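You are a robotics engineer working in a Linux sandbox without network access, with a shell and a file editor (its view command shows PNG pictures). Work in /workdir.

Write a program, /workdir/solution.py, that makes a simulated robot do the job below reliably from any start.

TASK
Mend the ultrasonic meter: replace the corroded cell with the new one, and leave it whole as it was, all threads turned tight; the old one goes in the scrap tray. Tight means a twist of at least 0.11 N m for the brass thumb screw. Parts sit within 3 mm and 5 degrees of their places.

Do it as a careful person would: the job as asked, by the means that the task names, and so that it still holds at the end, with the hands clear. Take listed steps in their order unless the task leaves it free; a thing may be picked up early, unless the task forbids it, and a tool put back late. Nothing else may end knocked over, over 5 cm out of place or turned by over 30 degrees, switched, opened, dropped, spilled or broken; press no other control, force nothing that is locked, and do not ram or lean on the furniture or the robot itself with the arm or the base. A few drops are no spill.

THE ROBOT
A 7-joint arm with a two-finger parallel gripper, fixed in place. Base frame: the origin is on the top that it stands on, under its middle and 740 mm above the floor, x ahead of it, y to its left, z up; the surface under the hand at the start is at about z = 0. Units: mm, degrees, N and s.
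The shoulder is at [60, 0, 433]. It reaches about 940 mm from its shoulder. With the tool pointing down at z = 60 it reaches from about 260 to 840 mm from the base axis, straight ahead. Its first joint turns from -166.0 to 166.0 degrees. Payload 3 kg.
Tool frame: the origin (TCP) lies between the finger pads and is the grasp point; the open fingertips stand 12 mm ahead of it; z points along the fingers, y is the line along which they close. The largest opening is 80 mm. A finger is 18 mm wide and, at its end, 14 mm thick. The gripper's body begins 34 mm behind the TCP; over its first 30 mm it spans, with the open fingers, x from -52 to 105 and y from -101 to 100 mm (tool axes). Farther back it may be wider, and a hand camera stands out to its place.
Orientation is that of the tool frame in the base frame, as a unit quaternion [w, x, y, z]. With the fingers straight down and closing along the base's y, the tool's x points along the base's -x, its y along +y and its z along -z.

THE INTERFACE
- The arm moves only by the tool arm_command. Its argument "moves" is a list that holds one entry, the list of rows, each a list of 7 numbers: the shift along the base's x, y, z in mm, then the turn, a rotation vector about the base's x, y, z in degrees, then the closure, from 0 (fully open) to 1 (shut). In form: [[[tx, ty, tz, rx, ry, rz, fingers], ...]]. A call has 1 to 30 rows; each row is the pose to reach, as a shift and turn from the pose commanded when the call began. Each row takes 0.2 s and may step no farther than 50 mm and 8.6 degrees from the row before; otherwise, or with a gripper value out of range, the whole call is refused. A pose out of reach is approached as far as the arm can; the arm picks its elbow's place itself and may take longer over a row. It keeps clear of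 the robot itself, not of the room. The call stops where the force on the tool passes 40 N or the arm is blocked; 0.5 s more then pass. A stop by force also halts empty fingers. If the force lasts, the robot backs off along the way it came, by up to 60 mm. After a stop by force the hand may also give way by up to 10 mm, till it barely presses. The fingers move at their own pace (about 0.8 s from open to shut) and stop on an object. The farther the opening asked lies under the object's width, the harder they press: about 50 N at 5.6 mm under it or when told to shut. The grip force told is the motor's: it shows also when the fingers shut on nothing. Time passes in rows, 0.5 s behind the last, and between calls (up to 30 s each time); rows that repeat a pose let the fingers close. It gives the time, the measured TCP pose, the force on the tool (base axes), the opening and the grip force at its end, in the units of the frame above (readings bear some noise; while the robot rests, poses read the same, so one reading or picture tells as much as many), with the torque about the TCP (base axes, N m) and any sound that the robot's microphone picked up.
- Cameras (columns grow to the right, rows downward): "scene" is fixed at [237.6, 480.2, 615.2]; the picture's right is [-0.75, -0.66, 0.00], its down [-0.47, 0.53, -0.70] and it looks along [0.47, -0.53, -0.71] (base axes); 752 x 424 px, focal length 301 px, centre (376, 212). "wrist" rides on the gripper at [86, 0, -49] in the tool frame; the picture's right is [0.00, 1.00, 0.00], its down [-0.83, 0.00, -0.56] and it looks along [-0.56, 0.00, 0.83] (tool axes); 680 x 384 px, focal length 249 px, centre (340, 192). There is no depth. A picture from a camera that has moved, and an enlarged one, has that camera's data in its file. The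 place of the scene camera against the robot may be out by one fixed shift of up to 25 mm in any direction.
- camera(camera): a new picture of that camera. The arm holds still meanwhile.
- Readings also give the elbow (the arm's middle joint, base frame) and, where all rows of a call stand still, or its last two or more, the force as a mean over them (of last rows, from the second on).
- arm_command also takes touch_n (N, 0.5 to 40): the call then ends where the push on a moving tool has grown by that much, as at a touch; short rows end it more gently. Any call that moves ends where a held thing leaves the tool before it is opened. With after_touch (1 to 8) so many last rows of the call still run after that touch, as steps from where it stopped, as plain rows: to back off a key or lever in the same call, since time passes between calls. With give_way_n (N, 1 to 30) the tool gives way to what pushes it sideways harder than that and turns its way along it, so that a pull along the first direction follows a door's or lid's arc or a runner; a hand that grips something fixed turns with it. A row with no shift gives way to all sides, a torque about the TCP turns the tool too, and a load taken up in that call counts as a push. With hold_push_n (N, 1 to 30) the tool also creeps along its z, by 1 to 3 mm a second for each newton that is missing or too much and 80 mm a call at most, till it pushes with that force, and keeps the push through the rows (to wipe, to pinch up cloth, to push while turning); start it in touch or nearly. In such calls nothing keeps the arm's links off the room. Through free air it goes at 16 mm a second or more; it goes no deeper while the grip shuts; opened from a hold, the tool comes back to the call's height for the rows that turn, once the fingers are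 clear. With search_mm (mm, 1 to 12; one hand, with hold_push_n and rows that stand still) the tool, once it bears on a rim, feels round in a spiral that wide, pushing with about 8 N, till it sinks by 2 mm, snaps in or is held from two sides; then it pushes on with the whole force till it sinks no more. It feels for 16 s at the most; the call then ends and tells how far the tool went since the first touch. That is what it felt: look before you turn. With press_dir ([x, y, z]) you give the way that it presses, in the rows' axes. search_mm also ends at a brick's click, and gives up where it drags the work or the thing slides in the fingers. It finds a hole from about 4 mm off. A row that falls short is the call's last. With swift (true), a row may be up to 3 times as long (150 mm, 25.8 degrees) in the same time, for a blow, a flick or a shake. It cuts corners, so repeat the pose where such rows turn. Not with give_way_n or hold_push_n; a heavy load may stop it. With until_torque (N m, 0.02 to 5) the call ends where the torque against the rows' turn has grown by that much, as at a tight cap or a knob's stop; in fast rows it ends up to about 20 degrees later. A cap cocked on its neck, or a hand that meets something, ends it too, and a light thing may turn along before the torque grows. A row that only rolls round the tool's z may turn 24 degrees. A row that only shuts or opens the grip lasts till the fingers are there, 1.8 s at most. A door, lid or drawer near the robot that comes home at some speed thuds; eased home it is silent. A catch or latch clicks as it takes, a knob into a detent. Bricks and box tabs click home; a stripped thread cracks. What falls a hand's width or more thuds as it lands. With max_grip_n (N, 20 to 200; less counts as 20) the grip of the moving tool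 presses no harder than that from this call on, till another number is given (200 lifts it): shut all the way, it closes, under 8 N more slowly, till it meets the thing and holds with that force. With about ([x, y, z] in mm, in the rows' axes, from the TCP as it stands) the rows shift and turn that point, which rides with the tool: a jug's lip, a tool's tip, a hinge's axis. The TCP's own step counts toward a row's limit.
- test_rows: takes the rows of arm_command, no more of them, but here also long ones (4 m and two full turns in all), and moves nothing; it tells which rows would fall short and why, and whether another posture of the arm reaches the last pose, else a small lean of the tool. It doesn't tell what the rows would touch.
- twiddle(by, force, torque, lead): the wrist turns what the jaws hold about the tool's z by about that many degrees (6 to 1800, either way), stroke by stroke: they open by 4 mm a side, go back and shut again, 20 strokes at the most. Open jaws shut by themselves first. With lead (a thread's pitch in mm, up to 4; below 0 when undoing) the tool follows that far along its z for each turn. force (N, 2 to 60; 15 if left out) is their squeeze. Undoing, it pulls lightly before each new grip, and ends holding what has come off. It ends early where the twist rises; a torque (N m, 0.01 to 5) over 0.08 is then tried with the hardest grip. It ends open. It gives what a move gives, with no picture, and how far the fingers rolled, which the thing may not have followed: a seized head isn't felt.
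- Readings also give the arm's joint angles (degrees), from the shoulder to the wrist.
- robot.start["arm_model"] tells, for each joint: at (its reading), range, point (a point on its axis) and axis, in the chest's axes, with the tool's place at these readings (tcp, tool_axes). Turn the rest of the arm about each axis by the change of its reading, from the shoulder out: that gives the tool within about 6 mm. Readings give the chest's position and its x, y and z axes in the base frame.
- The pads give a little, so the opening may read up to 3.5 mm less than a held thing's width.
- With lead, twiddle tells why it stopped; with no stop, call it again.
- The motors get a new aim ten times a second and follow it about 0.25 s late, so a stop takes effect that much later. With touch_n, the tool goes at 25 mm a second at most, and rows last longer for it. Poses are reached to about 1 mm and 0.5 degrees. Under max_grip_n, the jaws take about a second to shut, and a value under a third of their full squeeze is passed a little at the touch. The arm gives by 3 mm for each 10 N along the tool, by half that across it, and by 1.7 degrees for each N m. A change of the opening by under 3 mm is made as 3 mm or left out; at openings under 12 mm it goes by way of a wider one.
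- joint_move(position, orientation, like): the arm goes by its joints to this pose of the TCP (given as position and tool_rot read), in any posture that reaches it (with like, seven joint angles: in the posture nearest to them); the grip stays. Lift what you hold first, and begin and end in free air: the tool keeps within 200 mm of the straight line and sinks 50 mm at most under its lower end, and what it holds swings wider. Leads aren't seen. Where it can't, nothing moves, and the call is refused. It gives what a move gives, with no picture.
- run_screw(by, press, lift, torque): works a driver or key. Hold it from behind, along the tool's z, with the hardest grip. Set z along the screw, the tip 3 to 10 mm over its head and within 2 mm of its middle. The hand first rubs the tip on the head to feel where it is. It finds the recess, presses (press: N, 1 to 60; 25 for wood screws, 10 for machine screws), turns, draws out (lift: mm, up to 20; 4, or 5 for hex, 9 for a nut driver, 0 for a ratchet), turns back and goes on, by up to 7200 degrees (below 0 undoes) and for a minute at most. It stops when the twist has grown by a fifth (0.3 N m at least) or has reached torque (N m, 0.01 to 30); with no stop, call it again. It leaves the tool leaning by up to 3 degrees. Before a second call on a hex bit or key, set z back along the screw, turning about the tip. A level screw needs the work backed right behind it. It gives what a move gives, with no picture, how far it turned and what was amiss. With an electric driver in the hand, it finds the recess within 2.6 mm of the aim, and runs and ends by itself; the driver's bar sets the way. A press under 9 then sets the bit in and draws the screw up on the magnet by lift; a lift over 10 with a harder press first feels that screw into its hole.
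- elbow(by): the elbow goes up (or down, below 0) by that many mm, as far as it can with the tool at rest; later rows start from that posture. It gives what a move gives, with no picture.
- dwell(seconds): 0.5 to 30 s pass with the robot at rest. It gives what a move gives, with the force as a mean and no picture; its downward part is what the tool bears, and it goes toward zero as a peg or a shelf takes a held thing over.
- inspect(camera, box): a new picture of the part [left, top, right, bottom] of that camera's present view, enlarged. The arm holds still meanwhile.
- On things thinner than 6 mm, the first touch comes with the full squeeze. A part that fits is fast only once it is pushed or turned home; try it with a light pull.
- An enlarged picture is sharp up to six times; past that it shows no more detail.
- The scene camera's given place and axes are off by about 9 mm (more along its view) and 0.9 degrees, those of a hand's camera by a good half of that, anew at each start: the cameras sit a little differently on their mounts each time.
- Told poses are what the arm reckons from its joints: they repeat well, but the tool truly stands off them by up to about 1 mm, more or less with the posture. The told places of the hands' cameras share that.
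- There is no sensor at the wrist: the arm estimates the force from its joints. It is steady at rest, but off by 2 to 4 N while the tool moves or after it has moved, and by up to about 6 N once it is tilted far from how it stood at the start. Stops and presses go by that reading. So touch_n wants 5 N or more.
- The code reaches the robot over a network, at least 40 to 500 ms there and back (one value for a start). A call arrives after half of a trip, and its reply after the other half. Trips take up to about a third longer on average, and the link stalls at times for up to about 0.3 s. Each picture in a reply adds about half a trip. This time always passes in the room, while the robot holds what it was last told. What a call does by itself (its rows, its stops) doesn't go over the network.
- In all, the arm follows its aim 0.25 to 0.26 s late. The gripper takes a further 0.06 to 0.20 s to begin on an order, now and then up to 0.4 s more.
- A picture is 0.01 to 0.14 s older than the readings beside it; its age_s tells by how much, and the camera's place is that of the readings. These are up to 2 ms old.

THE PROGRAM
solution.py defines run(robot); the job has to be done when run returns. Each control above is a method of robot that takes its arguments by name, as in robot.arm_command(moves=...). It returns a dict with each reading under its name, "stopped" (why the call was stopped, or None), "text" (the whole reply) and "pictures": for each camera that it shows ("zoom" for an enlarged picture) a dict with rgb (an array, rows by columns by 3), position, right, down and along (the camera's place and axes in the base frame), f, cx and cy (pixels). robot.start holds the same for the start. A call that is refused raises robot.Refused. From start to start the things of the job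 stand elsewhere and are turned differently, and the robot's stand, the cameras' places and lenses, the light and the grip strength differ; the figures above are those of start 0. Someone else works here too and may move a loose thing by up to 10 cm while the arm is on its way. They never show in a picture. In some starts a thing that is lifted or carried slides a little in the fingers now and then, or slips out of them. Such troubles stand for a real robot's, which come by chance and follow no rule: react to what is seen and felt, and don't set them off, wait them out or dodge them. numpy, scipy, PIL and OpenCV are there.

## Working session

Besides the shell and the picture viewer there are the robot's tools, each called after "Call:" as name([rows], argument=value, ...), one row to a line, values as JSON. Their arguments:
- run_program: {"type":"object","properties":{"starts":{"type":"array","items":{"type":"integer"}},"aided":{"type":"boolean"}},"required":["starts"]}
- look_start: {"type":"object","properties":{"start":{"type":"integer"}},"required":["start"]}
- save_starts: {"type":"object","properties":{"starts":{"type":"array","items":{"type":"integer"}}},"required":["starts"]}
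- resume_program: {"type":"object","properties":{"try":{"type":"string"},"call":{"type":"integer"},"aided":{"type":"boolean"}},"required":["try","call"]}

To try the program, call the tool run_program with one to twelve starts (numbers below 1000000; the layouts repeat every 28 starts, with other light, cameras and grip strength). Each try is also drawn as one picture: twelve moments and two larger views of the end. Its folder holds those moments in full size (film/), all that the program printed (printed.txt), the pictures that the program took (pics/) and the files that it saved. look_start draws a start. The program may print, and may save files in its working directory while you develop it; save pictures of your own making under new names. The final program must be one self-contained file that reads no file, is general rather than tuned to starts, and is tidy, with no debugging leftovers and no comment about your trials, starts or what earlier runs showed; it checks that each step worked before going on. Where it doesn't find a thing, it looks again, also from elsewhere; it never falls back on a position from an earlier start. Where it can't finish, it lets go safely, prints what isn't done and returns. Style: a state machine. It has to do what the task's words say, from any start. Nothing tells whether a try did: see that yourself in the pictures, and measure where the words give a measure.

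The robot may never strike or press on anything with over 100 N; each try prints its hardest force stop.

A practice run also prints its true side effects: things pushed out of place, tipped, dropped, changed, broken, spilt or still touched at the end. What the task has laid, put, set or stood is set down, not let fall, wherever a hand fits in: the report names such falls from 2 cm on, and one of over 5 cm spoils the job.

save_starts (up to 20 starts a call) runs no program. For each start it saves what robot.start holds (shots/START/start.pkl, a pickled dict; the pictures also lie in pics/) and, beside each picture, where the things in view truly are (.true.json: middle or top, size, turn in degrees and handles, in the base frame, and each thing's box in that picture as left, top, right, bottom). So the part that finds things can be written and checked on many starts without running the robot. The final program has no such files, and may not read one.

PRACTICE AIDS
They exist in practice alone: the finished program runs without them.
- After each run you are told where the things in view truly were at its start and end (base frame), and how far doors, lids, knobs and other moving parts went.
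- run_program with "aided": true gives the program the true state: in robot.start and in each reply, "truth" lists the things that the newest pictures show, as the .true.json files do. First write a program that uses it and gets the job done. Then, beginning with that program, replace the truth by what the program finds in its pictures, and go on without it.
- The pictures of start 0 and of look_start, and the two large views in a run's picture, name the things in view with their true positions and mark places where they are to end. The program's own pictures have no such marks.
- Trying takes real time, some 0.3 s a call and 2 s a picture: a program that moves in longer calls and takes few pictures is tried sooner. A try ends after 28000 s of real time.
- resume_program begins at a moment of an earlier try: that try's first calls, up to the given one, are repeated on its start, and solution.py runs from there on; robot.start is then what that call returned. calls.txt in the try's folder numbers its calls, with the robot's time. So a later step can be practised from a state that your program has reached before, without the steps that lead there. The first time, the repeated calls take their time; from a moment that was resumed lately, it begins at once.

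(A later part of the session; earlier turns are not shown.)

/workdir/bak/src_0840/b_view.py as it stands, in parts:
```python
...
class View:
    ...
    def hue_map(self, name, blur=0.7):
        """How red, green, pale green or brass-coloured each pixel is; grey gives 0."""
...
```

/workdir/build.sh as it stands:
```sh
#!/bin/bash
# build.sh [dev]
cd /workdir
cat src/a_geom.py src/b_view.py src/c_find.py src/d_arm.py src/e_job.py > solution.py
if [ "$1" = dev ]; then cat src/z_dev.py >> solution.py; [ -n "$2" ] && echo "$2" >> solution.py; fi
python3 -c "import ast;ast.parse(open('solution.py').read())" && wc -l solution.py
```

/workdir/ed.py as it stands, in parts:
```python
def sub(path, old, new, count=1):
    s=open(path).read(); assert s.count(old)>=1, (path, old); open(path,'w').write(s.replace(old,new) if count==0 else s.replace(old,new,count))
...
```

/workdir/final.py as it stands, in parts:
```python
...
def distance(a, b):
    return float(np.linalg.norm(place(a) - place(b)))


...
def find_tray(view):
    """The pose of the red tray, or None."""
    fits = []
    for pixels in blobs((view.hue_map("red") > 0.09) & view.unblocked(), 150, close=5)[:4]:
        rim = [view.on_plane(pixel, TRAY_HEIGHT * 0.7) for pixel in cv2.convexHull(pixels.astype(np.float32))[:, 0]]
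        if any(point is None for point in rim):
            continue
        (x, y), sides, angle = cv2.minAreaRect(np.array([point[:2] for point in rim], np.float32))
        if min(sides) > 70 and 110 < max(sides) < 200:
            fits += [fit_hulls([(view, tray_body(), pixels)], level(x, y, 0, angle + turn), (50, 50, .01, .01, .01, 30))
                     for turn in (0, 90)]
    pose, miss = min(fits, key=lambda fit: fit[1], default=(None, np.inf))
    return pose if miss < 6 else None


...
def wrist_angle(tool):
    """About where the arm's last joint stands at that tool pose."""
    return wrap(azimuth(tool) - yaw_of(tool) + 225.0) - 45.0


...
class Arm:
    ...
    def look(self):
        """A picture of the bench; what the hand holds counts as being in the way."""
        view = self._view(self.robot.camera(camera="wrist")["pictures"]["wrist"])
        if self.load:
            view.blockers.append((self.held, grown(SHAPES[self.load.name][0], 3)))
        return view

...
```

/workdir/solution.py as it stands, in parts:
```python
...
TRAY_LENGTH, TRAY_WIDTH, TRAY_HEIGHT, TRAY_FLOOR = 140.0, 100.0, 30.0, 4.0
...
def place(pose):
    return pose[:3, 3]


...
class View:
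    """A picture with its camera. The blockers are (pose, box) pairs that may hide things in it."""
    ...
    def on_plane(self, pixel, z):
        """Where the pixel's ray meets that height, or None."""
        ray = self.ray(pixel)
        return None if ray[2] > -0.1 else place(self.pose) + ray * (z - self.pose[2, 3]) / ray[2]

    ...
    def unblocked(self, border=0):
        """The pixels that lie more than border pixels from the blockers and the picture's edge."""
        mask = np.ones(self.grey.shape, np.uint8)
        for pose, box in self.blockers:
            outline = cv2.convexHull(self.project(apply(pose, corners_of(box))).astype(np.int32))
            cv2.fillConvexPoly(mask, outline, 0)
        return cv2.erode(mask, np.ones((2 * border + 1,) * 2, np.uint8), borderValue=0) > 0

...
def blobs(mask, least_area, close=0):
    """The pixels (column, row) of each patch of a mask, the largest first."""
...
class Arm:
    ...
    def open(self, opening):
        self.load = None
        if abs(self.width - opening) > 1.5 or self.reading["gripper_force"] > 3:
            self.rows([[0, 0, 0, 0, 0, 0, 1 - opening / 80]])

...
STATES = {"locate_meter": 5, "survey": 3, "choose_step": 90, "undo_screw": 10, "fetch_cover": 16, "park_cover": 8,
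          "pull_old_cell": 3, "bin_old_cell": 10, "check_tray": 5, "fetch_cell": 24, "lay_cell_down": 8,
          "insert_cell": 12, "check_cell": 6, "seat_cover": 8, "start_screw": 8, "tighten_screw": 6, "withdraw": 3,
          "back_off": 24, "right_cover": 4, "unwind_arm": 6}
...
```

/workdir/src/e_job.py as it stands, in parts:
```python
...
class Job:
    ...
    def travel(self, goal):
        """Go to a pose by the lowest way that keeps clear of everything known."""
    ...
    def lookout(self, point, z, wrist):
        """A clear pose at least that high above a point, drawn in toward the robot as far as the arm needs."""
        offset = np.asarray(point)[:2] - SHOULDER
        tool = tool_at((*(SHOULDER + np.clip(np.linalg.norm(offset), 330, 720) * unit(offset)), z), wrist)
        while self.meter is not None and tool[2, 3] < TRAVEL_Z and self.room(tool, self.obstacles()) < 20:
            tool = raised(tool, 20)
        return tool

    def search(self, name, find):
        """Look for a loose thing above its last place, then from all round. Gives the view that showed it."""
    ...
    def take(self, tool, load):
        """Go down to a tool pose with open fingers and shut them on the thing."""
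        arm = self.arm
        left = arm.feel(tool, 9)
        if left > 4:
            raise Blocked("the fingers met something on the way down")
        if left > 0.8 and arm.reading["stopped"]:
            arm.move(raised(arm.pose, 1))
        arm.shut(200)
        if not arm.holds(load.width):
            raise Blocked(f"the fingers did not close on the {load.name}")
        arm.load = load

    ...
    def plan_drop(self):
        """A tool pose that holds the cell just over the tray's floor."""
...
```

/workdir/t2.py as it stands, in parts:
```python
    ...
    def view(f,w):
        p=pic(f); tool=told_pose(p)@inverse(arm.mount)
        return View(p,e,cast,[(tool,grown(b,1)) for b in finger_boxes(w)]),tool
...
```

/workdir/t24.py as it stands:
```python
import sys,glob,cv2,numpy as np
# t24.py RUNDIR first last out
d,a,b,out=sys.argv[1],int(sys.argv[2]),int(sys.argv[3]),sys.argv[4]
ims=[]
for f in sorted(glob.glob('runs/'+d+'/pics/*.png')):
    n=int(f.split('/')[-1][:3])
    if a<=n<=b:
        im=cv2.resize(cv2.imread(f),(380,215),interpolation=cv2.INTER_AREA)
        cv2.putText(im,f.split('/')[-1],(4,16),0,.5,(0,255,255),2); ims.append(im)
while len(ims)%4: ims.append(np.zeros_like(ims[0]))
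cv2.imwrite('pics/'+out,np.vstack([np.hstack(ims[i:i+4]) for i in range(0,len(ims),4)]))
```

```bash
cd /workdir; cat ed.py; sed -n '/^class Arm/,$p' src/d_arm.py
```

```text
def sub(path, old, new, count=1):
    s=open(path).read(); assert s.count(old)>=1, (path, old); open(path,'w').write(s.replace(old,new) if count==0 else s.replace(old,new,count))
def between(path, a, b, new):
    s=open(path).read(); i=s.index(a); j=s.index(b,i) if b else len(s); open(path,'w').write(s[:i]+new+s[j:])
G,V,F,A,J,Z=('src/%s.py'%n for n in ('a_geom','b_view','c_find','d_arm','e_job','z_dev'))
class Arm:
    """The robot's controls in terms of tool poses, with the newest readings."""

    def __init__(self, robot):
        self.robot = robot
        self.reading = robot.start
        self.aim = self.pose  # the commanded pose, from which rows count
        self.closure = 0.0
        self.load = None
        self.lens = robot.start["pictures"]["wrist"]
        self.mount = inverse(self.pose) @ told_pose(self.lens)
        self.mount_error = np.zeros(6)
        self.cast = None

    @property
    def pose(self):
        w, x, y, z = self.reading["tool_rot"]
        pose = np.eye(4)
        pose[:3, :3], pose[:3, 3] = Rotation.from_quat([x, y, z, w]).as_matrix(), self.reading["position"]
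        return pose

    @property
    def width(self):
        return self.reading["grip_width"]

    @property
    def force(self):
        return np.array(self.reading["wrist_force"], float)

    @property
    def behind_mast(self):
        """Whether the elbow lies so far back that the robot's mast bars its way to the front."""
        return self.reading["elbow"][0] < -80 and self.reading["elbow"][1] < 120

    @property
    def elbow_lean(self):
        """How far the elbow stands out of the upright plane through the shoulder and the tool."""
        (x, y), (dx, dy) = self.reading["elbow"][:2] - SHOULDER, unit(place(self.pose)[:2] - SHOULDER)
        return abs(x * dy - y * dx)

    @property
    def held(self):
        """The pose of the held thing."""
        return self.pose @ self.load.pose

    def bringing(self, pose):
        """The tool pose that brings the held thing to a pose."""
        return pose @ inverse(self.load.pose)

    def holds(self, width):
        return self.reading["gripper_force"] > 3 and -4.5 < self.width - width < 4.5

    def solids(self, tool, opening=None):
        solids = hand_solids(tool, self.width if opening is None else opening)
        return solids + [(tool @ self.load.pose, SHAPES[self.load.name][0])] if self.load else solids

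    def rows(self, rows, **options):
        """Run rows; gives why they were stopped, or None."""
        self.reading = self.robot.arm_command(moves=[[[float(value) for value in row] for row in rows]], **options)
        self.closure, aim = rows[-1][6], stepped(self.aim, rows[-1][:6])
        short = np.any(np.abs(step_between(aim, self.pose)) > 10)
        if self.reading["stopped"] or short:
            self.aim = self.pose
        elif distance(aim, self.pose) < 1.5 and np.any(rows[-1][:6]):
            self.aim = stepped(aim, 0.25 * step_between(aim, self.pose))
        else:
            self.aim = aim
        if self.load and not self.holds(self.load.width):
            dropped, self.load = Dropped(self.load.name, self.held), None
            raise dropped
        if short and not self.reading["stopped"]:
            raise Stuck("the arm fell short")
        return self.reading["stopped"]

    def follow(self, poses, **options):
        """Go through closely spaced poses; gives why the arm stopped short, or None."""
        while poses:
            rows = []
            while poses and len(rows) < 29 and np.linalg.norm(rotation_between(self.aim, poses[0])) < 165:
                rows.append([*step_between(self.aim, poses[0]), self.closure])
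                poses = poses[1:]
            stopped = self.rows(rows + rows[-1:], **options)
            if stopped:
                return stopped
        return None

    def move(self, *corners, step=40.0):
        """Go through free air by way of the corners."""
        starts = (self.aim,) + corners[:-1]
        stopped = self.follow([pose for a, b in zip(starts, corners) for pose in straight_way(a, b, step)])
        if stopped and distance(self.pose, corners[-1]) > 3:
            raise Blocked(stopped)
        if distance(self.pose, self.aim) > 1.5:  # in free air the tool stands where it is commanded
            self.aim = self.pose

    def swing(self, goal, joints):
        """Go by the joints to a pose high in the air, in the posture nearest to those angles."""
        x, y, z, w = Rotation.from_matrix(goal[:3, :3]).as_quat().tolist()
        self.reading = self.robot.joint_move(position=place(goal).tolist(), orientation=[w, x, y, z],
                                             like=[float(angle) for angle in joints])
        self.aim = self.pose

    def pass_mast(self):
        """Bring an arm that lies behind the robot's mast to the front: stretch it, stand it up, fold it down."""
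        first = np.array(self.reading["joint angles"])
        stretched = np.where(np.arange(7) == 3, 12, first)
        standing = np.where(np.arange(7) == 1, 0, stretched)
        postures = np.array([first, stretched, standing, (80, 0, 0, 12, 0, 55, 0), (80, 0, 0, 125, 0, 55, 0)])
        for start, end in zip(postures, postures[1:]):
            for joints in np.linspace(start, end, 5)[1:]:
                self.swing(tool_for(self.robot.start["arm_model"], joints), joints)

    def rise(self, z):
        """Go up to at least that height, on a slant away from the robot's mast if that is near."""
        offset = place(self.pose)[:2] - MAST
        away = max(310 - np.linalg.norm(offset), 0) * unit(offset)
        self.move(motion(*away, max(z - self.pose[2, 3], 0)) @ self.pose)

    def lift_elbow(self, leeway):
        """Bring the elbow upright, clear of walls and mast, if it leans out more than the hand's roll accounts for."""
        if self.elbow_lean > leeway + 0.6 * abs(wrist_angle(self.pose) + 50):
            self.reading = self.robot.elbow(by=200)
            self.aim = self.pose

    def feel(self, goal, force, step=4.0):
        """Go slowly toward a pose until the push has grown by that force; gives the mm that are left."""
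        self.follow(straight_way(self.aim, goal, step), touch_n=force)
        return distance(self.pose, goal)

    def open(self, opening):
        self.load = None
        if abs(self.width - opening) > 1.5 or self.reading["gripper_force"] > 3:
            self.rows([[0, 0, 0, 0, 0, 0, 1 - opening / 80]])

    def shut(self, force):
        self.rows([[0, 0, 0, 0, 0, 0, 1.0]], max_grip_n=force)

    def twiddle(self, **arguments):
        """Let the wrist turn a screw; gives the reply's words."""
        self.reading = self.robot.twiddle(**arguments)
        self.closure, self.aim = 1 - self.width / 80, self.pose
        return self.reading["text"]

    def _view(self, picture):
        fingers = [(self.pose, grown(box, 1.0)) for box in finger_boxes(self.width)]
        return View(picture, self.mount_error, self.cast, fingers)

    def look(self):
        """A picture of the bench; what the hand holds counts as being in the way."""
        view = self._view(self.robot.camera(camera="wrist")["pictures"]["wrist"])
        if self.load:
            view.blockers.append((self.held, grown(SHAPES[self.load.name][0], 3)))
        return view

    def look_at(self, points):
        """An enlarged picture that takes in those points."""
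        whole = View(self.lens)
        pixels = whole.project(points, self.pose @ self.mount @ motion(*self.mount_error))
        low, high = np.clip(pixels.min(0), 0, whole.size), np.clip(pixels.max(0), 0, whole.size)
        size = whole.size * np.clip(((high - low) / whole.size).max(), 0.2, 1.0)
        corner = np.clip((low + high - size) / 2, 0, whole.size - size)
        box = [int(value) for value in (*corner, *(corner + size))]
        return self._view(self.robot.inspect(camera="wrist", box=box)["pictures"]["zoom"])
```

```bash
cd /workdir && cat > t41.py <<'EOF'
import sys,json,glob,cv2,numpy as np
import solution as S
def load(f):
    d=json.load(open(f[:-4]+'.json')); d['rgb']=cv2.imread(f)[:,:,::-1].copy(); return d
for run in sorted(sum([glob.glob(f'runs/{r}_start*') for r in sys.argv[1:]],[])):
    fs=[f for f in sorted(glob.glob(run+'/pics/*_wrist.png')) if int(f.split('/')[-1][:3])>60]
    out=[]
    for f in fs[:3]:
        v=S.View(load(f))
        for pixels in S.blobs((v.hue_map("red") > 0.09), 6000, close=5)[:1]:
            rim = [v.on_plane(p, S.TRAY_HEIGHT*0.7) for p in cv2.convexHull(pixels.astype(np.float32))[:, 0]]
            if any(p is None for p in rim): continue
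            (x, y), sides, angle = cv2.minAreaRect(np.array([p[:2] for p in rim], np.float32))
            out.append('%s z%d %dx%d'%(f.split('/')[-1][:3],v.pose[2,3],min(sides),max(sides)))
    print(run[5:],len(fs),out)
EOF
python3 t41.py 092 097; cat src/z_dev.py | head -70
cp solution.py /tmp/clean.py
cat >> solution.py <<'EOF'

_find_tray = find_tray
def find_tray(view):
    for pixels in blobs((view.hue_map("red") > 0.09) & view.unblocked(), 150, close=5)[:1]:
        rim = [view.on_plane(pixel, TRAY_HEIGHT * 0.7) for pixel in cv2.convexHull(pixels.astype(np.float32))[:, 0]]
        if all(p is not None for p in rim):
            print("sides", np.round(cv2.minAreaRect(np.array([p[:2] for p in rim], np.float32))[1], 1), "cam z", round(view.pose[2, 3]))
    pose = _find_tray(view)
    print("tray", None if pose is None else np.round(place(pose)))
    return pose
STATES["bin_old_cell"] = 2
EOF
```

```text
092_start6000 4 ['134 z168 108x116']
092_start6001 3 ['133 z167 112x144']
092_start6002 3 ['132 z167 105x143']
092_start6003 3 ['133 z168 110x223']
092_start6004 3 ['134 z167 102x218']
092_start6005 3 ['134 z167 102x187']
092_start6006 4 ['133 z168 110x226']
092_start6007 5 ['130 z168 107x137']
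092_start6008 3 ['135 z167 105x146']
092_start6009 3 ['132 z188 101x140', '169 z281 108x129']
092_start6010 4 ['184 z168 112x155']
092_start6011 3 ['132 z168 104x187']
097_start6012 4 ['131 z168 101x193']
097_start6013 3 ['135 z168 158x180']
097_start6014 3 ['136 z167 111x188']
097_start6015 3 ['133 z168 107x149', '171 z282 109x147']
097_start6016 3 ['132 z167 105x195', '141 z209 116x154']
097_start6017 3 ['134 z167 102x201']
097_start6018 5 ['134 z168 106x214']
097_start6019 3 ['133 z168 109x233']
097_start6020 4 ['186 z168 103x214']
097_start6021 3 ['132 z168 103x190']
097_start6022 3 ['135 z168 107x227']
097_start6023 28 ['132 z168 111x113', '137 z368 106x159']


# ================================================================ DEV ONLY
import pickle as _pk, time as _time, traceback as _tb
_REC, _LOG, _EVENTS = [], [], []
_TRUTH, _LEAN, _ELB = {}, [], []
def _log(*a): _LOG.append(' '.join(str(x) for x in a))
def _fmt(v):
    if isinstance(v, np.ndarray) and v.shape == (4, 4):
        return '(%.1f %.1f %.1f y%.1f p%.1f r%.1f)' % (*v[:3, 3], yaw_of(v), np.degrees(np.arcsin(np.clip(v[2, 0], -1, 1))), np.degrees(np.arcsin(np.clip(v[2, 1], -1, 1))))
    if isinstance(v, np.ndarray): return str(np.round(v, 2).tolist())
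    if isinstance(v, float): return '%.2f' % v
    return str(v)
def _truth(names):
    return ' | '.join('%s %s y%s t%s' % (t['name'][-9:], t.get('centre', t.get('top')), t['yaw'], t.get('tilt')) for t in _TRUTH.values() if any(n in t['name'] for n in names))
def _now(): return _JOBS[0].arm.reading['time'] if _JOBS else 0
def _watch(owner, name, names, show=lambda r, a: _fmt(r)):
    get, put = (globals().get, globals().__setitem__) if owner is None else (lambda n: getattr(owner, n), lambda n, f: setattr(owner, n, f))
    f = get(name)
    def g(*a, **k):
        r = f(*a, **k); n = names(a) if callable(names) else names
        _log('%6.1f %s' % (_now(), name), show(r, a), ('  TRUE ' + _truth(n)) if _TRUTH and n else '')
        if name in ('fit_held_cell', 'fit_cover'):
            if r is None: _EVENTS.append('unseen')
            elif distance(r, a[1]) > 3 and _JOBS[0].arm.load: _EVENTS.append('slid%.0f' % distance(r, a[1]))
        return r
    put(name, g)
_cellname = lambda n: ['new cell' if n == 'new cell' else 'corroded']
_watch(None, 'find_cell', lambda a: _cellname(a[1])); _watch(None, 'find_tray', ['tray']); _watch(None, 'find_cover', ['cover']); _watch(None, 'find_leaflet', ['leaf'])
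_watch(None, 'fit_cover', ['cover'], lambda r, a: _fmt(r) + ' guess ' + _fmt(a[1])); _watch(None, 'fit_held_cell', ['new cell'], lambda r, a: _fmt(r) + ' guess ' + _fmt(a[1]))
_watch(None, 'calibrate', ['cover'], lambda r, a: '%d %s %s' % (len(a[0]), _fmt(r[0]), _fmt(r[1])))
_watch(Arm, 'twiddle', ['screw'], lambda r, a: r.split('chest axes')[1].split('\n', 1)[1:])
_watch(Job, 'screw_is_held', []); _watch(Job, 'leave_screw', ['screw'], lambda r, a: a[1:])
_watch(Job, 'plan_cell_grasp', lambda a: _cellname(a[1]), lambda r, a: _fmt(a[0].things[a[1]]) + (' none' if r is None else ' cost %.1f op %d w %d tool %s' % (r.cost, r.opening, r.width, _fmt(a[0].things[a[1]] @ r.tool))))
class _Spy:
    def __init__(s, r):
        s.r = r; s.start = r.start; s.Refused = r.Refused; s.n = 0; s.last = r.start; s.state = ''; s.gain = 1
        if _EXPOSE:
            s.gain = float(np.clip(_EXPOSE / np.median(np.asarray(r.start['pictures']['wrist']['rgb']).mean(2)), *_GAINS)); _EVENTS.append('[gain %.2f]' % s.gain); s.expose(s.start)
    def expose(s, d):
        for p in (d.get('pictures') or {}).values(): p['rgb'] = np.clip(np.asarray(p['rgb']) * s.gain, 0, 255).astype(np.uint8)
    def __getattr__(s, name):
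        f = getattr(s.r, name)
        def call(**k):
            load = _JOBS[0].arm.load if _JOBS else None
            if name == 'arm_command' and load and _FAULTS.get(load.name):
                rows = k['moves'][0]; left = _FAULTS[load.name]
                if left[0] < len(rows) - 1:
                    n = left.pop(0); _EVENTS.append('[drop %s]' % load.name); o = 1 - (load.width + 6) / 80
                    k = dict(moves=[[r if i < n else r[:6] + [o] for i, r in enumerate(rows[:n + 3])]], **({'touch_n': k['touch_n']} if 'touch_n' in k else {}))
                    d = f(**k); s.n += 1; _log('     DROP', load.name, d['position'])
                    k = dict(moves=[[[0, 0, 0, 0, 0, 0, o]] * 2]); d = f(**k); s.n += 1; d['stopped'] = 'dev drop'; d['gripper_force'] = 0; s.last = d
                    return d
                left[0] -= len(rows) - 1
            d = f(**k); s.n += 1
            ts = d.get('truth') or []
            if _EXPOSE: s.expose(d)
            if any('screw' in t['name'] for t in ts):
                for key in [key for key in _TRUTH if 'screw' in key]: del _TRUTH[key]
            for i, t in enumerate(ts): _TRUTH[t['name'] + (str(i) if 'screw' in t['name'] else '')] = t
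            if 'position' in d:
                s.last = d; e = np.array(d['elbow'][:2]) - SHOULDER; u = unit(np.array(d['position'][:2]) - SHOULDER); _LEAN.append(u[0] * e[1] - u[1] * e[0]); _ELB.append(d['elbow'])
                if name == 'elbow': _EVENTS.append('[elbow %.0f>%.0f]' % tuple(_LEAN[-2:]))
                if 'blocked' in (d.get('stopped') or '') or 'its limit' in (d.get('stopped') or ''): _EVENTS.append('{#%d %s}' % (s.n, d['stopped'][18:130]))
            if name in ('camera', 'inspect'):
                p = list(d['pictures'].values())[0]
                _REC.append(dict(n=s.n, state=s.state, kind=name, cam=k['camera'], pic={a: b for a, b in p.items() if a != 'rgb'}, truth=d.get('truth'),
                                 reading={a: b for a, b in s.last.items() if a not in ('pictures', 'truth', 'text', 'arm_model')}))
            elif 'position' in d:
                if d.get('stopped') or d.get('sound') or _VERBOSE:
```

Call:
run_program(starts=[6023], aided=true)

```text
start 6023: the program ran to its end; ended at 269 s after 117 calls; force stops 0; side effects: none; picture: runs/098_start6023/film.png
truly, at the start (base frame, mm): white battery cover middle [490.0, 192.0, 92.0], turned 180.0 degrees; new cell middle [326.0, 258.0, 9.0], turned 14.0 degrees; brass thumb screw middle [534.0, 192.0, 97.0], turned -180.0 degrees; brass thumb screw middle [446.0, 192.0, 97.0], turned -180.0 degrees; scrap tray top [720.0, 70.0, 4.0], turned 0.0 degrees; leaflet middle [439.0, -116.0, 133.0], turned -175.0 degrees
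truly, at the end (base frame, mm): white battery cover middle [490.0, 135.0, 98.0], turned -180.0 degrees; new cell middle [326.0, 258.0, 9.0], turned 14.0 degrees; brass thumb screw middle [534.0, 135.0, 108.0], turned 17.0 degrees; brass thumb screw middle [446.0, 135.0, 108.0], turned 17.0 degrees; corroded cell middle [731.0, 164.0, 9.0], turned -180.0 degrees; scrap tray top [718.0, 69.0, 4.0], turned 0.0 degrees; scrap tray middle [718.0, 69.0, 15.0], turned -180.0 degrees; leaflet middle [439.0, -116.0, 133.0], turned -175.0 degrees
sides [156.1 108.6] cam z 380
tray [717.  74.   0.]
sides [105.3 109. ] cam z 161
tray None
sides [16.5 45.8] cam z 361
tray None
sides [103.3 156.4] cam z 361
tray [720.  73.   0.]
sides [106.2 106.1] cam z 161
tray None
Stopped: the step bin_old_cell failed again and again. Not done: the old cell is not in the scrap tray; the new cell is not in the meter; the cover is not on the meter; the thumb screws are not tight.
```

```bash
cd /workdir && python3 - <<'EOF'
from ed import *
sub(J,'''        arm = self.arm
        if self.things["scrap tray"] is None:
            self.search("scrap tray", find_tray)
        drop = self.plan_drop()
        self.travel(self.lookout(place(drop) - 55 * drop[:3, 0], 120, wrist_angle(drop)))
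        last, self.things["scrap tray"] = self.things["scrap tray"], find_tray(arm.look())
        if self.things["scrap tray"] is None or distance(last, self.things["scrap tray"]) > 15:
            return "bin_old_cell"
''','''        arm, last = self.arm, self.things["scrap tray"]
        self.search("scrap tray", find_tray)
        if last is None or distance(last, self.things["scrap tray"]) > 15:
            return "bin_old_cell"
''')
sub(F,'min(sides) > 70 and 110 < max(sides) < 200','min(sides) > 70 and 95 < max(sides) < 200')
EOF
sed -n 70,140p src/z_dev.py; sed -n '/def stroke/,/def right_cover/p' src/e_job.py; ./build.sh dev
```

```text
                if d.get('stopped') or d.get('sound') or _VERBOSE:
                    _log('     #%d %s t%.1f p%s F%s w%s g%s J7 %.0f %s %s' % (s.n, name, d['time'], d['position'], d['wrist_force'], d['grip_width'], d['gripper_force'], d['joint angles'][6], (d['stopped'] or '')[:70], d.get('sound') or ''))
            return d
        return call
_VERBOSE, _EXPOSE, _GAINS = False, None, (0.6, 1.45)
_JOBS, _FAULTS, _PRESET = [], {}, None
_SHORT = {'locate_meter': 'L', 'settle_elbow': 'E', 'survey': 'S', 'undo_screw': 'u', 'fetch_cover': 'fC', 'park_cover': 'pC', 'pull_old_cell': 'pull', 'bin_old_cell': 'bin', 'check_tray': 'ct',
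          'fetch_cell': 'fc', 'insert_cell': 'ins', 'check_cell': 'cc', 'seat_cover': 'sC', 'start_screw': 's', 'tighten_screw': 't', 'withdraw': 'W', 'back_off': 'BACK'}
_run = run
def run(robot):
    spy = _Spy(robot)
    jobs = _JOBS
    if _PRESET:
        spy.start = dict(robot.start, pictures=spy.camera(camera='wrist')['pictures'])
        init = Job.__init__
        def preset(self, r):
            init(self, r); P = {k: np.array(v) for k, v in _PRESET.items()}
            self.set_meter(P['meter']); self.leaflet = P['leaflet']; self.arm.mount_error = P['mount']; self.arm.cast = P['cast']
            self.things.update({'scrap tray': P['tray'], 'new cell': P['cell']}); self.screws = {1: 'loose', -1: 'loose'}; self.surveyed = True
            self.arm.closure = 1 - self.arm.width / 80
        Job.__init__ = preset; Job.locate_meter = lambda self: 'choose_step'
    for name, f in list(vars(Job).items()):
        if callable(f) and f.__code__.co_argcount == 1 and not name.startswith('_') and name in _STATES:
            def wrap_(f, name):
                def g(self):
                    if not jobs: jobs.append(self)
                    spy.state = name; _EVENTS.append(_SHORT.get(name, name))
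                    _log('%6.1f == %s (call %d)' % (self.arm.reading['time'], name, spy.n))
                    try: return f(self)
                    except Exception as e:
                        _EVENTS.append('!%s(%s)' % (type(e).__name__, str(e.args[0] if e.args else '')[:60]))
                        _log('       !! %s %s at %s' % (type(e).__name__, e.args[:1], [x.name + ':' + str(x.lineno) for x in _tb.extract_tb(e.__traceback__)][1:])); raise
                return g
            setattr(Job, name, wrap_(f, name))
    try: _run(spy)
    finally:
        j = jobs[0]
        _log('END', _fmt(j.meter), _truth(['cover', 'screw', 'cell', 'tray']))
        open('log.txt', 'w').write('\n'.join(_LOG) + '\n'); print(' '.join(_EVENTS), '| lean %.0f..%.0f mast %.0f' % (min(_LEAN[18:] or [0]), max(_LEAN[18:] or [0]), min(np.hypot(e[0] + 166, e[1] - 181) for e in _ELB[18:] or _ELB)))
        _pk.dump(dict(rec=_REC, mount=j.arm.mount_error, cast=j.arm.cast, meter=j.meter, leaflet=j.leaflet, things=j.things, truth=_TRUTH, gain=spy.gain), open('rec.pkl', 'wb'))
_STATES = [s for s in STATES if s != "choose_step"]
    def stroke(self, way, grip):
        """Grip the head, turn it (1 undoes, -1 tightens) along its thread, let go and roll back."""
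        rise, opened = way * THREAD_PITCH * STROKE / 360, 1 - 28 / 80
        shares = np.arange(1, STROKE_ROWS + 1) / STROKE_ROWS
        turn = [[0, 0, rise * share, 0, 0, way * STROKE * share, 1.0] for share in shares]
        back = [[0, 0, rise, 0, 0, way * STROKE * (1 - share), opened] for share in (0, *shares, 1)]
        self.arm.shut(grip)
        if not self.arm.holds(2 * HEAD_RADIUS):
            raise Blocked("the fingers did not close on a screw's head")
        stopped = self.arm.rows(turn + turn[-1:] + back)
        if stopped:
            raise Blocked(stopped)

    def screw_is_held(self):
        """Try the screw between the fingers with a light pull."""
        arm = self.arm
        arm.shut(200)
        start = arm.aim
        held = arm.feel(raised(start, 3.5), 8, step=1.2) > 1.8
        arm.open(28)
        arm.move(start)
        return held

    def leave_screw(self, end, state):
        self.screws[end] = state
        self.arm.move(raised(self.arm.pose, 28))
        return "choose_step"

    def undo_screw(self):
        end = next(end for end, state in self.screws.items() if state != "loose")
        fresh = self.screws[end] == "tight"
        self.reach_screw(end, 0 if fresh else THREAD_PITCH * THREAD_ANGLE / 360, 70)
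        self.screws[end] = "started"
        for _ in range(int(THREAD_ANGLE / STROKE) if fresh else 0):
            self.stroke(1, 200)
        for _ in range(12):
            self.stroke(1, 200)
            if not self.screw_is_held():
                return self.leave_screw(end, "loose")
        raise Blocked("a screw does not come off its thread")

    def start_screw(self):
        end = next(end for end, state in self.screws.items() if state == "loose")
        self.reach_screw(end, THREAD_PITCH * THREAD_ANGLE / 360, -165)
        self.stroke(-1, 20)
        for _ in range(3):
            self.stroke(-1, 20)
            if self.screw_is_held():
                return self.leave_screw(end, "started")
        self.cover_state = "astray"
        raise Blocked("a screw does not take its thread")

    def tighten_screw(self):
        arm = self.arm
        end = next(end for end, state in reversed(self.screws.items()) if state == "started")
        strokes = int(THREAD_ANGLE / STROKE) - 2
        self.reach_screw(end, THREAD_PITCH * strokes * STROKE / 360, -165)
        for _ in range(strokes):
            self.stroke(-1, 20)
        for torque in TIGHT_TORQUES:
            arm.move(self.screw_pose(end, 0.3, -100))
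            words = arm.twiddle(by=720, force=15, torque=torque, lead=THREAD_PITCH)
            if "rose to the torque" in words:
                arm.shut(200)
                arm.follow([arm.aim @ motion(rz=turn) for turn in range(4, FINAL_NIP + 1, 4)])
                arm.open(30)
                return self.leave_screw(end, "tight")
        raise Blocked("a screw does not come tight")

    # ------------------------------------------------------------ the cover

    def measure_cover(self):
        """Look closely at the lying cover; gives whether it was made out."""
        guess = self.things["cover"]
        cover = fit_cover(self.close_look(guess, COVER_BOX, 10), guess, (5, 4, 4, 4, 5, 4))
        if cover is not None:
            self.things["cover"] = cover
        return cover is not None

    def plan_cover_grasp(self):
        """The plainest tool pose on the cover that leaves the hand clear of all else."""
        cover, obstacles = self.things["cover"], self.obstacles("cover")
        for lean, along, height in grid((0, -7, 7, -14, 14, -21, 21), (0, -15, 15), (23, 27, 31)):
            tool = from_above(cover @ motion(along), height) @ motion(rx=lean)
            if reachable(tool) and gap(pack(hand_solids(tool, COVER_OPENING, COVER_WIDTH)), obstacles) > 1.5:
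                return tool
        raise Blocked("the fingers find no room at the cover")

    def fetch_cover(self):
        arm, last = self.arm, self.things["cover"]
        arm.open(COVER_OPENING)
        if self.cover_state != "on":
            self.search("cover", lambda view: find_cover(view, last))
        if self.cover_state != "in the way":
            self.cover_state = "astray"
        if tilt_of(self.things["cover"]) > 42:
            return "right_cover"
        self.travel(raised(self.plan_cover_grasp(), 45, self.things["cover"][:3, 2]))
        if not self.measure_cover():
            return "fetch_cover"
        cover, grasp = self.things["cover"], self.plan_cover_grasp()
        in_hand = inverse(grasp) @ cover
        arm.move(raised(grasp, 20, cover[:3, 2]))
        self.take(grasp, Load("cover", COVER_WIDTH, in_hand))
        if arm.feel(raised(arm.pose, 12), 14, step=2.5) > 4 and misfit(COVER_BOX, cover, self.cover_home) < 3:
            arm.move(grasp)
            self.release(COVER_OPENING, 30)
            self.cover_state, self.screws = "on", dict.fromkeys(self.screws, "started")
            return "choose_step"
        arm.move(raised(grasp, max(COVER_CARRY_Z - cover[2, 3], 12) if cover[2, 3] > 60 else 22), step=8)
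        return "seat_cover" if self.new_seated and tilt_of(in_hand) < 3 else "park_cover"

    def right_cover(self):
1847 solution.py
```

Call:
run_program(starts=[6023,6000,6009,6020,6018,17,23,6016], aided=true)

```text
start 6023: the program ran to its end; ended at 575 s after 229 calls; force stops 0; side effects: none; picture: runs/099_start6023/film.png
truly, at the start (base frame, mm): white battery cover middle [490.0, 192.0, 92.0], turned 180.0 degrees; new cell middle [326.0, 258.0, 9.0], turned 14.0 degrees; brass thumb screw middle [534.0, 192.0, 97.0], turned -180.0 degrees; brass thumb screw middle [446.0, 192.0, 97.0], turned -180.0 degrees; scrap tray top [720.0, 70.0, 4.0], turned 0.0 degrees; leaflet middle [439.0, -116.0, 133.0], turned -175.0 degrees
truly, at the end (base frame, mm): white battery cover middle [490.0, 192.0, 92.0], turned 180.0 degrees; brass thumb screw middle [534.0, 192.0, 97.0], turned -25.0 degrees; brass thumb screw middle [446.0, 192.0, 97.0], turned -26.0 degrees; corroded cell middle [719.0, 72.0, 13.0], turned -180.0 degrees; scrap tray top [720.0, 70.0, 4.0], turned 0.0 degrees; leaflet middle [439.0, -116.0, 133.0], turned -175.0 degrees; scrap tray middle [720.0, 70.0, 15.0], turned 180.0 degrees
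L S u u fC pC pull bin ct fc ins cc fC sC slid8 s s t t W | lean -33..93 mast 319

start 6000: the program ran to its end; ended at 579 s after 232 calls; force stops 0; side effects: none; picture: runs/099_start6000/film.png
truly, at the start (base frame, mm): white battery cover middle [518.0, -104.0, 92.0], turned 135.0 degrees; new cell middle [369.0, -46.0, 9.0], turned -173.0 degrees; brass thumb screw middle [549.0, -136.0, 97.0], turned 135.0 degrees; brass thumb screw middle [487.0, -73.0, 97.0], turned 135.0 degrees; scrap tray top [594.0, -353.0, 4.0], turned -45.0 degrees
truly, at the end (base frame, mm): white battery cover middle [518.0, -104.0, 92.0], turned 135.0 degrees; brass thumb screw middle [549.0, -136.0, 97.0], turned -73.0 degrees; brass thumb screw middle [487.0, -73.0, 97.0], turned -76.0 degrees; corroded cell middle [594.0, -352.0, 13.0], turned 135.0 degrees; scrap tray top [594.0, -353.0, 4.0], turned -45.0 degrees; scrap tray middle [594.0, -353.0, 15.0], turned 135.0 degrees; leaflet middle [330.0, -374.0, 133.0], turned 127.0 degrees
L S [elbow 69>37] [elbow 31>31] [elbow 77>55] u u fC pC pull bin ct fc ins cc fC sC s s t t W | lean -24..110 mast 369

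start 6009: the program ran to its end; ended at 508 s after 230 calls; force stops 0; side effects: none; picture: runs/099_start6009/film.png
truly, at the start (base frame, mm): white battery cover middle [320.0, 402.0, 92.0], turned 45.0 degrees; new cell middle [386.0, 543.0, 9.0], turned 104.0 degrees; brass thumb screw middle [288.0, 371.0, 97.0], turned 45.0 degrees; brass thumb screw middle [351.0, 433.0, 97.0], turned 45.0 degrees; scrap tray top [371.0, 316.0, 4.0], turned 54.0 degrees; scrap tray middle [371.0, 316.0, 15.0], turned -126.0 degrees
truly, at the end (base frame, mm): white battery cover middle [320.0, 402.0, 92.0], turned 45.0 degrees; brass thumb screw middle [288.0, 371.0, 97.0], turned -162.0 degrees; brass thumb screw middle [351.0, 433.0, 97.0], turned -165.0 degrees; corroded cell middle [358.0, 314.0, 13.0], turned 99.0 degrees; scrap tray top [371.0, 316.0, 4.0], turned 54.0 degrees; scrap tray middle [371.0, 316.0, 15.0], turned -126.0 degrees; leaflet middle [121.0, 619.0, 133.0], turned 42.0 degrees
L S [elbow 37>37] u u fC pC pull bin ct fc ins cc fC sC s s t t W | lean -31..110 mast 237

start 6020: the program ran to its end; ended at 569 s after 247 calls; force stops 0; side effects: none; picture: runs/099_start6020/film.png
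truly, at the start (base frame, mm): white battery cover middle [540.0, 192.0, 92.0], turned 180.0 degrees; new cell middle [378.0, 320.0, 9.0], turned -49.0 degrees; brass thumb screw middle [584.0, 192.0, 97.0], turned -180.0 degrees; brass thumb screw middle [496.0, 192.0, 97.0], turned -180.0 degrees; scrap tray top [770.0, 70.0, 4.0], turned 0.0 degrees
truly, at the end (base frame, mm): white battery cover middle [540.0, 192.0, 92.0], turned -180.0 degrees; brass thumb screw middle [584.0, 192.0, 97.0], turned -30.0 degrees; brass thumb screw middle [496.0, 192.0, 97.0], turned -31.0 degrees; corroded cell middle [767.0, 70.0, 13.0], turned -180.0 degrees; scrap tray top [770.0, 70.0, 4.0], turned 0.0 degrees; scrap tray middle [770.0, 70.0, 15.0], turned -180.0 degrees; leaflet middle [461.0, -140.0, 133.0], turned 178.0 degrees
L S [elbow 32>32] [elbow 74>56] u u fC pC pull bin ct fc ins !Dropped(new cell) BACK fc ins cc fC sC s s t t W | lean -81..89 mast 337

start 6018: the program ran to its end; ended at 655 s after 230 calls; force stops 0; side effects: none; picture: runs/099_start6018/film.png
truly, at the start (base frame, mm): white battery cover middle [588.0, -175.0, 92.0], turned 135.0 degrees; new cell middle [419.0, 32.0, 11.0], turned -103.0 degrees; brass thumb screw middle [620.0, -206.0, 97.0], turned 135.0 degrees; brass thumb screw middle [557.0, -144.0, 97.0], turned 135.0 degrees; scrap tray top [665.0, -424.0, 4.0], turned -45.0 degrees; leaflet middle [311.0, -308.0, 133.0], turned 138.0 degrees
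truly, at the end (base frame, mm): white battery cover middle [588.0, -175.0, 92.0], turned 135.0 degrees; brass thumb screw middle [620.0, -206.0, 97.0], turned -77.0 degrees; brass thumb screw middle [557.0, -144.0, 97.0], turned -77.0 degrees; corroded cell middle [665.0, -422.0, 13.0], turned 137.0 degrees; scrap tray top [666.0, -425.0, 4.0], turned -45.0 degrees; leaflet middle [311.0, -308.0, 133.0], turned 138.0 degrees; scrap tray middle [666.0, -425.0, 15.0], turned 135.0 degrees
L S u u fC pC pull bin ct fc ins cc fC sC s s t t W | lean -94..184 mast 398

start 17: the program ran to its end; ended at 513 s after 231 calls; force stops 0; side effects: none; picture: runs/099_start17/film.png
truly, at the start (base frame, mm): white battery cover middle [320.0, 402.0, 92.0], turned 45.0 degrees; new cell middle [386.0, 543.0, 9.0], turned 104.0 degrees; brass thumb screw middle [288.0, 371.0, 97.0], turned 45.0 degrees; brass thumb screw middle [351.0, 433.0, 97.0], turned 45.0 degrees; scrap tray top [371.0, 316.0, 4.0], turned 54.0 degrees; leaflet middle [121.0, 619.0, 133.0], turned 42.0 degrees; scrap tray middle [371.0, 316.0, 15.0], turned -126.0 degrees
truly, at the end (base frame, mm): white battery cover middle [320.0, 402.0, 92.0], turned 45.0 degrees; brass thumb screw middle [288.0, 371.0, 97.0], turned -165.0 degrees; brass thumb screw middle [351.0, 433.0, 97.0], turned -167.0 degrees; corroded cell middle [366.0, 315.0, 13.0], turned 100.0 degrees; scrap tray top [371.0, 316.0, 4.0], turned 54.0 degrees; scrap tray middle [371.0, 316.0, 15.0], turned -126.0 degrees; leaflet middle [121.0, 619.0, 133.0], turned 42.0 degrees
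L S [elbow 78>59] [elbow 64>25] u u fC pC pull bin ct fc ins cc fC sC s s t t W | lean -72..71 mast 270

start 23: the program ran to its end; ended at 548 s after 246 calls; force stops 0; side effects: none; picture: runs/099_start23/film.png
truly, at the start (base frame, mm): white battery cover middle [490.0, 342.0, 92.0], turned 180.0 degrees; new cell middle [290.0, 459.0, 9.0], turned -85.0 degrees; brass thumb screw middle [534.0, 342.0, 97.0], turned -180.0 degrees; brass thumb screw middle [446.0, 342.0, 97.0], turned -180.0 degrees; scrap tray top [556.0, 439.0, 4.0], turned -10.0 degrees
truly, at the end (base frame, mm): white battery cover middle [490.0, 342.0, 92.0], turned -180.0 degrees; brass thumb screw middle [534.0, 342.0, 97.0], turned -23.0 degrees; brass thumb screw middle [446.0, 342.0, 97.0], turned -25.0 degrees; corroded cell middle [554.0, 439.0, 13.0], turned -70.0 degrees; scrap tray top [556.0, 439.0, 4.0], turned -10.0 degrees; scrap tray middle [556.0, 439.0, 15.0], turned 170.0 degrees; leaflet middle [393.0, 101.0, 133.0], turned -169.0 degrees
L S [elbow 28>28] [elbow 73>44] u u fC pC pull bin ct fc ins cc fC sC !Dropped(cover) BACK fC sC s s t t W | lean -59..75 mast 333

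start 6016: the program ran to its end; ended at 564 s after 231 calls; force stops 0; side effects: none; picture: runs/099_start6016/film.png
truly, at the start (base frame, mm): white battery cover middle [246.0, 518.0, 92.0], turned -135.0 degrees; new cell middle [317.0, 670.0, 9.0], turned 46.0 degrees; brass thumb screw middle [277.0, 549.0, 97.0], turned -135.0 degrees; brass thumb screw middle [215.0, 486.0, 97.0], turned -135.0 degrees; scrap tray top [495.0, 594.0, 4.0], turned 45.0 degrees; leaflet middle [375.0, 227.0, 133.0], turned -138.0 degrees; scrap tray middle [495.0, 594.0, 15.0], turned -135.0 degrees
truly, at the end (base frame, mm): white battery cover middle [246.0, 517.0, 92.0], turned -135.0 degrees; brass thumb screw middle [277.0, 549.0, 97.0], turned 16.0 degrees; brass thumb screw middle [215.0, 486.0, 97.0], turned 14.0 degrees; corroded cell middle [491.0, 595.0, 13.0], turned -134.0 degrees; scrap tray top [495.0, 594.0, 4.0], turned 45.0 degrees; leaflet middle [375.0, 227.0, 133.0], turned -138.0 degrees; scrap tray middle [495.0, 594.0, 15.0], turned -135.0 degrees
L S u u fC pC pull bin ct fc ins cc fC sC slid12 s s t t W | lean -106..67 mast 251
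```

```bash
cd /workdir && grep -h "find_tray" runs/099_*/log.txt | cut -c1-170; python3 t24.py 097_start6020 60 188 x.png; sed -n 70,135p runs/097_start6020/calls.txt | tr '\n' ';' | sed 's/arm_command/a/g'; echo; sed -n 70,100p runs/099_start6020/calls.txt | tr '\n' ';' | sed 's/arm_command/a/g'
```

```text
  34.5 find_tray (369.7 314.6 0.0 y48.1 p0.0 r-0.0)   TRUE crap tray [371.0, 316.0, 15.0] y-126.0 t0
 224.8 find_tray (370.1 316.2 0.0 y54.8 p0.0 r0.0)   TRUE crap tray [371.0, 316.0, 15.0] y-126.0 t0
  34.1 find_tray (553.5 438.8 0.0 y169.6 p-0.0 r-0.0)   TRUE crap tray [556.0, 439.0, 15.0] y170.0 t0
 222.2 find_tray (554.2 440.1 0.0 y169.8 p-0.0 r-0.0)   TRUE crap tray [556.0, 439.0, 15.0] y170.0 t0
  40.2 find_tray (592.0 -349.4 0.0 y134.6 p-0.0 r0.0)   TRUE crap tray [594.0, -353.0, 15.0] y135.0 t0
 251.7 find_tray (594.2 -352.6 0.0 y135.3 p-0.0 r-0.0)   TRUE crap tray [594.0, -353.0, 15.0] y135.0 t0
  32.3 find_tray (371.4 316.0 0.0 y50.4 p0.0 r-0.0)   TRUE crap tray [371.0, 316.0, 15.0] y-126.0 t0
 220.4 find_tray (370.8 316.6 0.0 y54.4 p0.0 r0.0)   TRUE crap tray [371.0, 316.0, 15.0] y-126.0 t0
  32.9 find_tray (489.9 593.2 0.0 y45.2 p0.0 r-0.0)   TRUE crap tray [495.0, 594.0, 15.0] y-135.0 t0
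 230.2 find_tray (492.7 593.3 0.0 y45.8 p0.0 r0.0)   TRUE crap tray [495.0, 594.0, 15.0] y-135.0 t0
  43.8 find_tray (664.3 -420.1 0.0 y135.4 p-0.0 r0.0)   TRUE crap tray [665.0, -424.0, 15.0] y135.0 t0
 278.4 find_tray (663.9 -422.4 0.0 y136.3 p-0.0 r-0.0)   TRUE crap tray [665.0, -424.0, 15.0] y135.0 t0
  31.4 find_tray (767.2 72.5 0.0 y-179.8 p-0.0 r0.0)   TRUE crap tray [770.0, 70.0, 15.0] y180.0 t0
 223.3 find_tray (768.5 71.3 0.0 y-179.8 p-0.0 r0.0)   TRUE crap tray [770.0, 70.0, 15.0] y180.0 t0
  34.2 find_tray (717.3 73.4 0.0 y-0.9 p0.0 r-0.0)   TRUE crap tray [720.0, 70.0, 15.0] y180.0 t0
 238.6 find_tray (719.6 71.4 0.0 y0.2 p-0.0 r0.0)   TRUE crap tray [720.0, 70.0, 15.0] y180.0 t0
70 167.3 s a;71 168.4 s a;72 173.8 s a;73 174.8 s a;74 180.2 s a;75 181.3 s a;76 182.7 s a;77 183.7 s a;78 184.7 s a;79 185.7 s a;80 186.8 s a;81 189.0 s a;82 189.1 s inspect;83 190.2 s a;84 191.9 s a;85 193.6 s a;86 195.4 s a;87 196.7 s a;88 197.8 s a;89 199.4 s a;90 200.6 s a;91 202.0 s a;92 202.1 s camera;93 204.2 s a;94 204.3 s inspect;95 205.3 s a;96 207.1 s a;97 208.6 s a;98 210.2 s a;99 211.1 s a;100 212.3 s a;101 213.3 s a;102 214.5 s a;103 216.7 s a;104 219.0 s a;105 220.2 s a;106 225.6 s a;107 226.5 s a;108 227.9 s a;109 228.9 s a;110 229.9 s a;111 230.8 s a;112 232.1 s a;113 233.5 s a;114 235.7 s a;115 236.6 s a;116 242.0 s a;117 243.0 s a;118 244.4 s a;119 245.4 s a;120 246.4 s a;121 247.6 s a;122 253.0 s a;123 254.2 s a;124 255.5 s a;125 256.9 s a;126 257.9 s a;127 258.9 s a;128 260.0 s a;129 262.2 s a;130 262.3 s inspect;131 263.4 s a;132 265.2 s a;133 266.9 s a;134 268.6 s a;135 269.8 s a;
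70 168.0 s a;71 169.0 s a;72 174.3 s a;73 175.3 s a;74 180.9 s a;75 182.1 s a;76 183.5 s a;77 184.7 s a;78 185.7 s a;79 186.7 s a;80 187.8 s a;81 190.0 s a;82 190.1 s inspect;83 191.2 s a;84 193.0 s a;85 194.6 s a;86 196.4 s a;87 197.6 s a;88 197.7 s inspect;89 198.8 s a;90 202.5 s a;91 202.6 s inspect;92 203.8 s a;93 205.3 s a;94 205.4 s inspect;95 206.5 s a;96 208.3 s a;97 209.3 s a;98 210.4 s a;99 210.5 s inspect;100 211.8 s a;
```

View /workdir/pics/x.png

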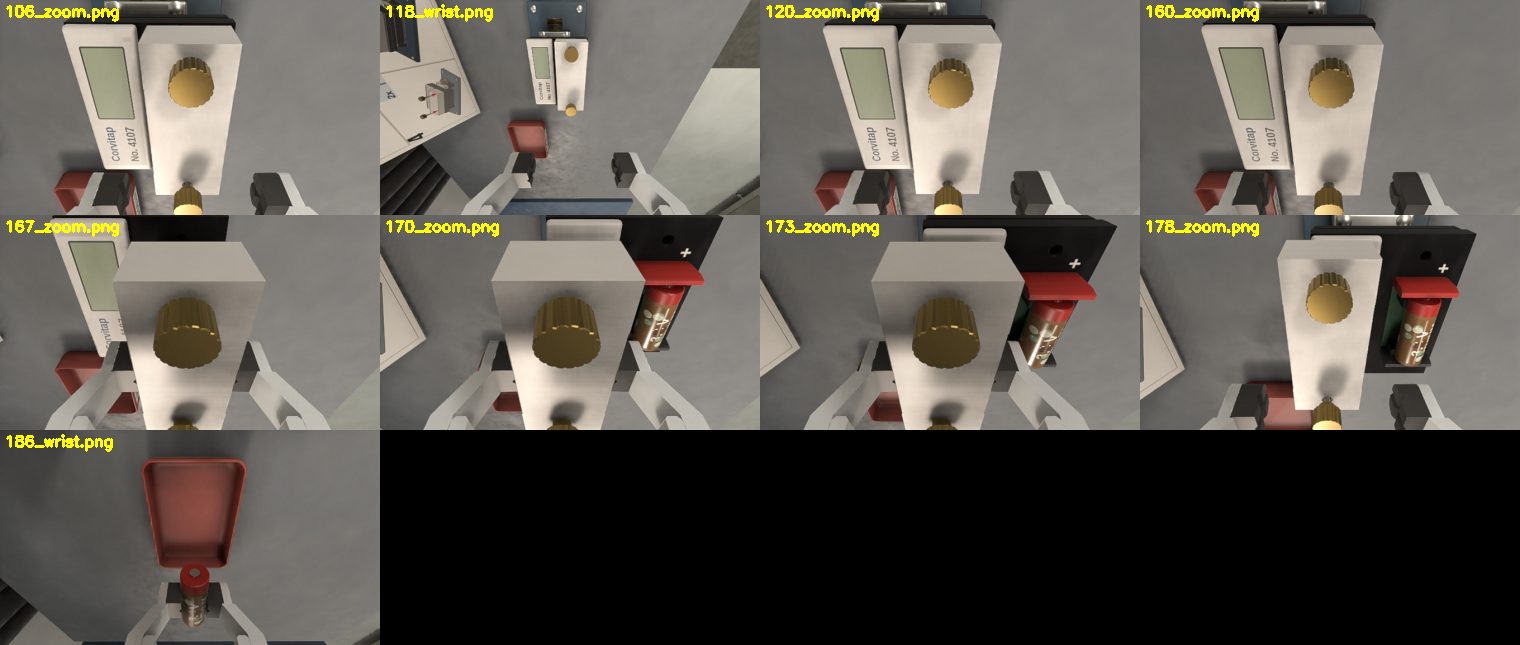

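```bash
cd /workdir && ./build.sh && cat x_probe.py && cat x_probe.py >> solution.py; tail -1 runs/097_start6020/calls.txt
```

```text
1737 solution.py

def run(robot):
    def screws():
        d=robot.camera(camera='wrist'); return d,[t for t in d['truth'] if 'screw' in t['name']]
    d,ts=screws()
    robot.start['pictures']=d['pictures']
    arm=Arm(robot); arm.closure=1-arm.width/80
    print([(t['centre'],t['yaw']) for t in ts])
    for t in ts:
        x,y,_=t['centre']; goal=tool_at((x,y,DECK_Z+COVER_HEIGHT+14.3),-100)
        arm.open(30); arm.move(raised(goal,40)); arm.feel(goal,9)
        for tq in (0.11,0.13,0.15):
            w=arm.twiddle(by=360,force=15,torque=tq,lead=0.7)
            print('  ',tq,w.split('chest axes')[1].split('\n',1)[1:],[(s['centre'],s['yaw']) for s in screws()[1]])
        arm.open(30); arm.move(raised(goal,60))
279 576.8 s arm_command
```

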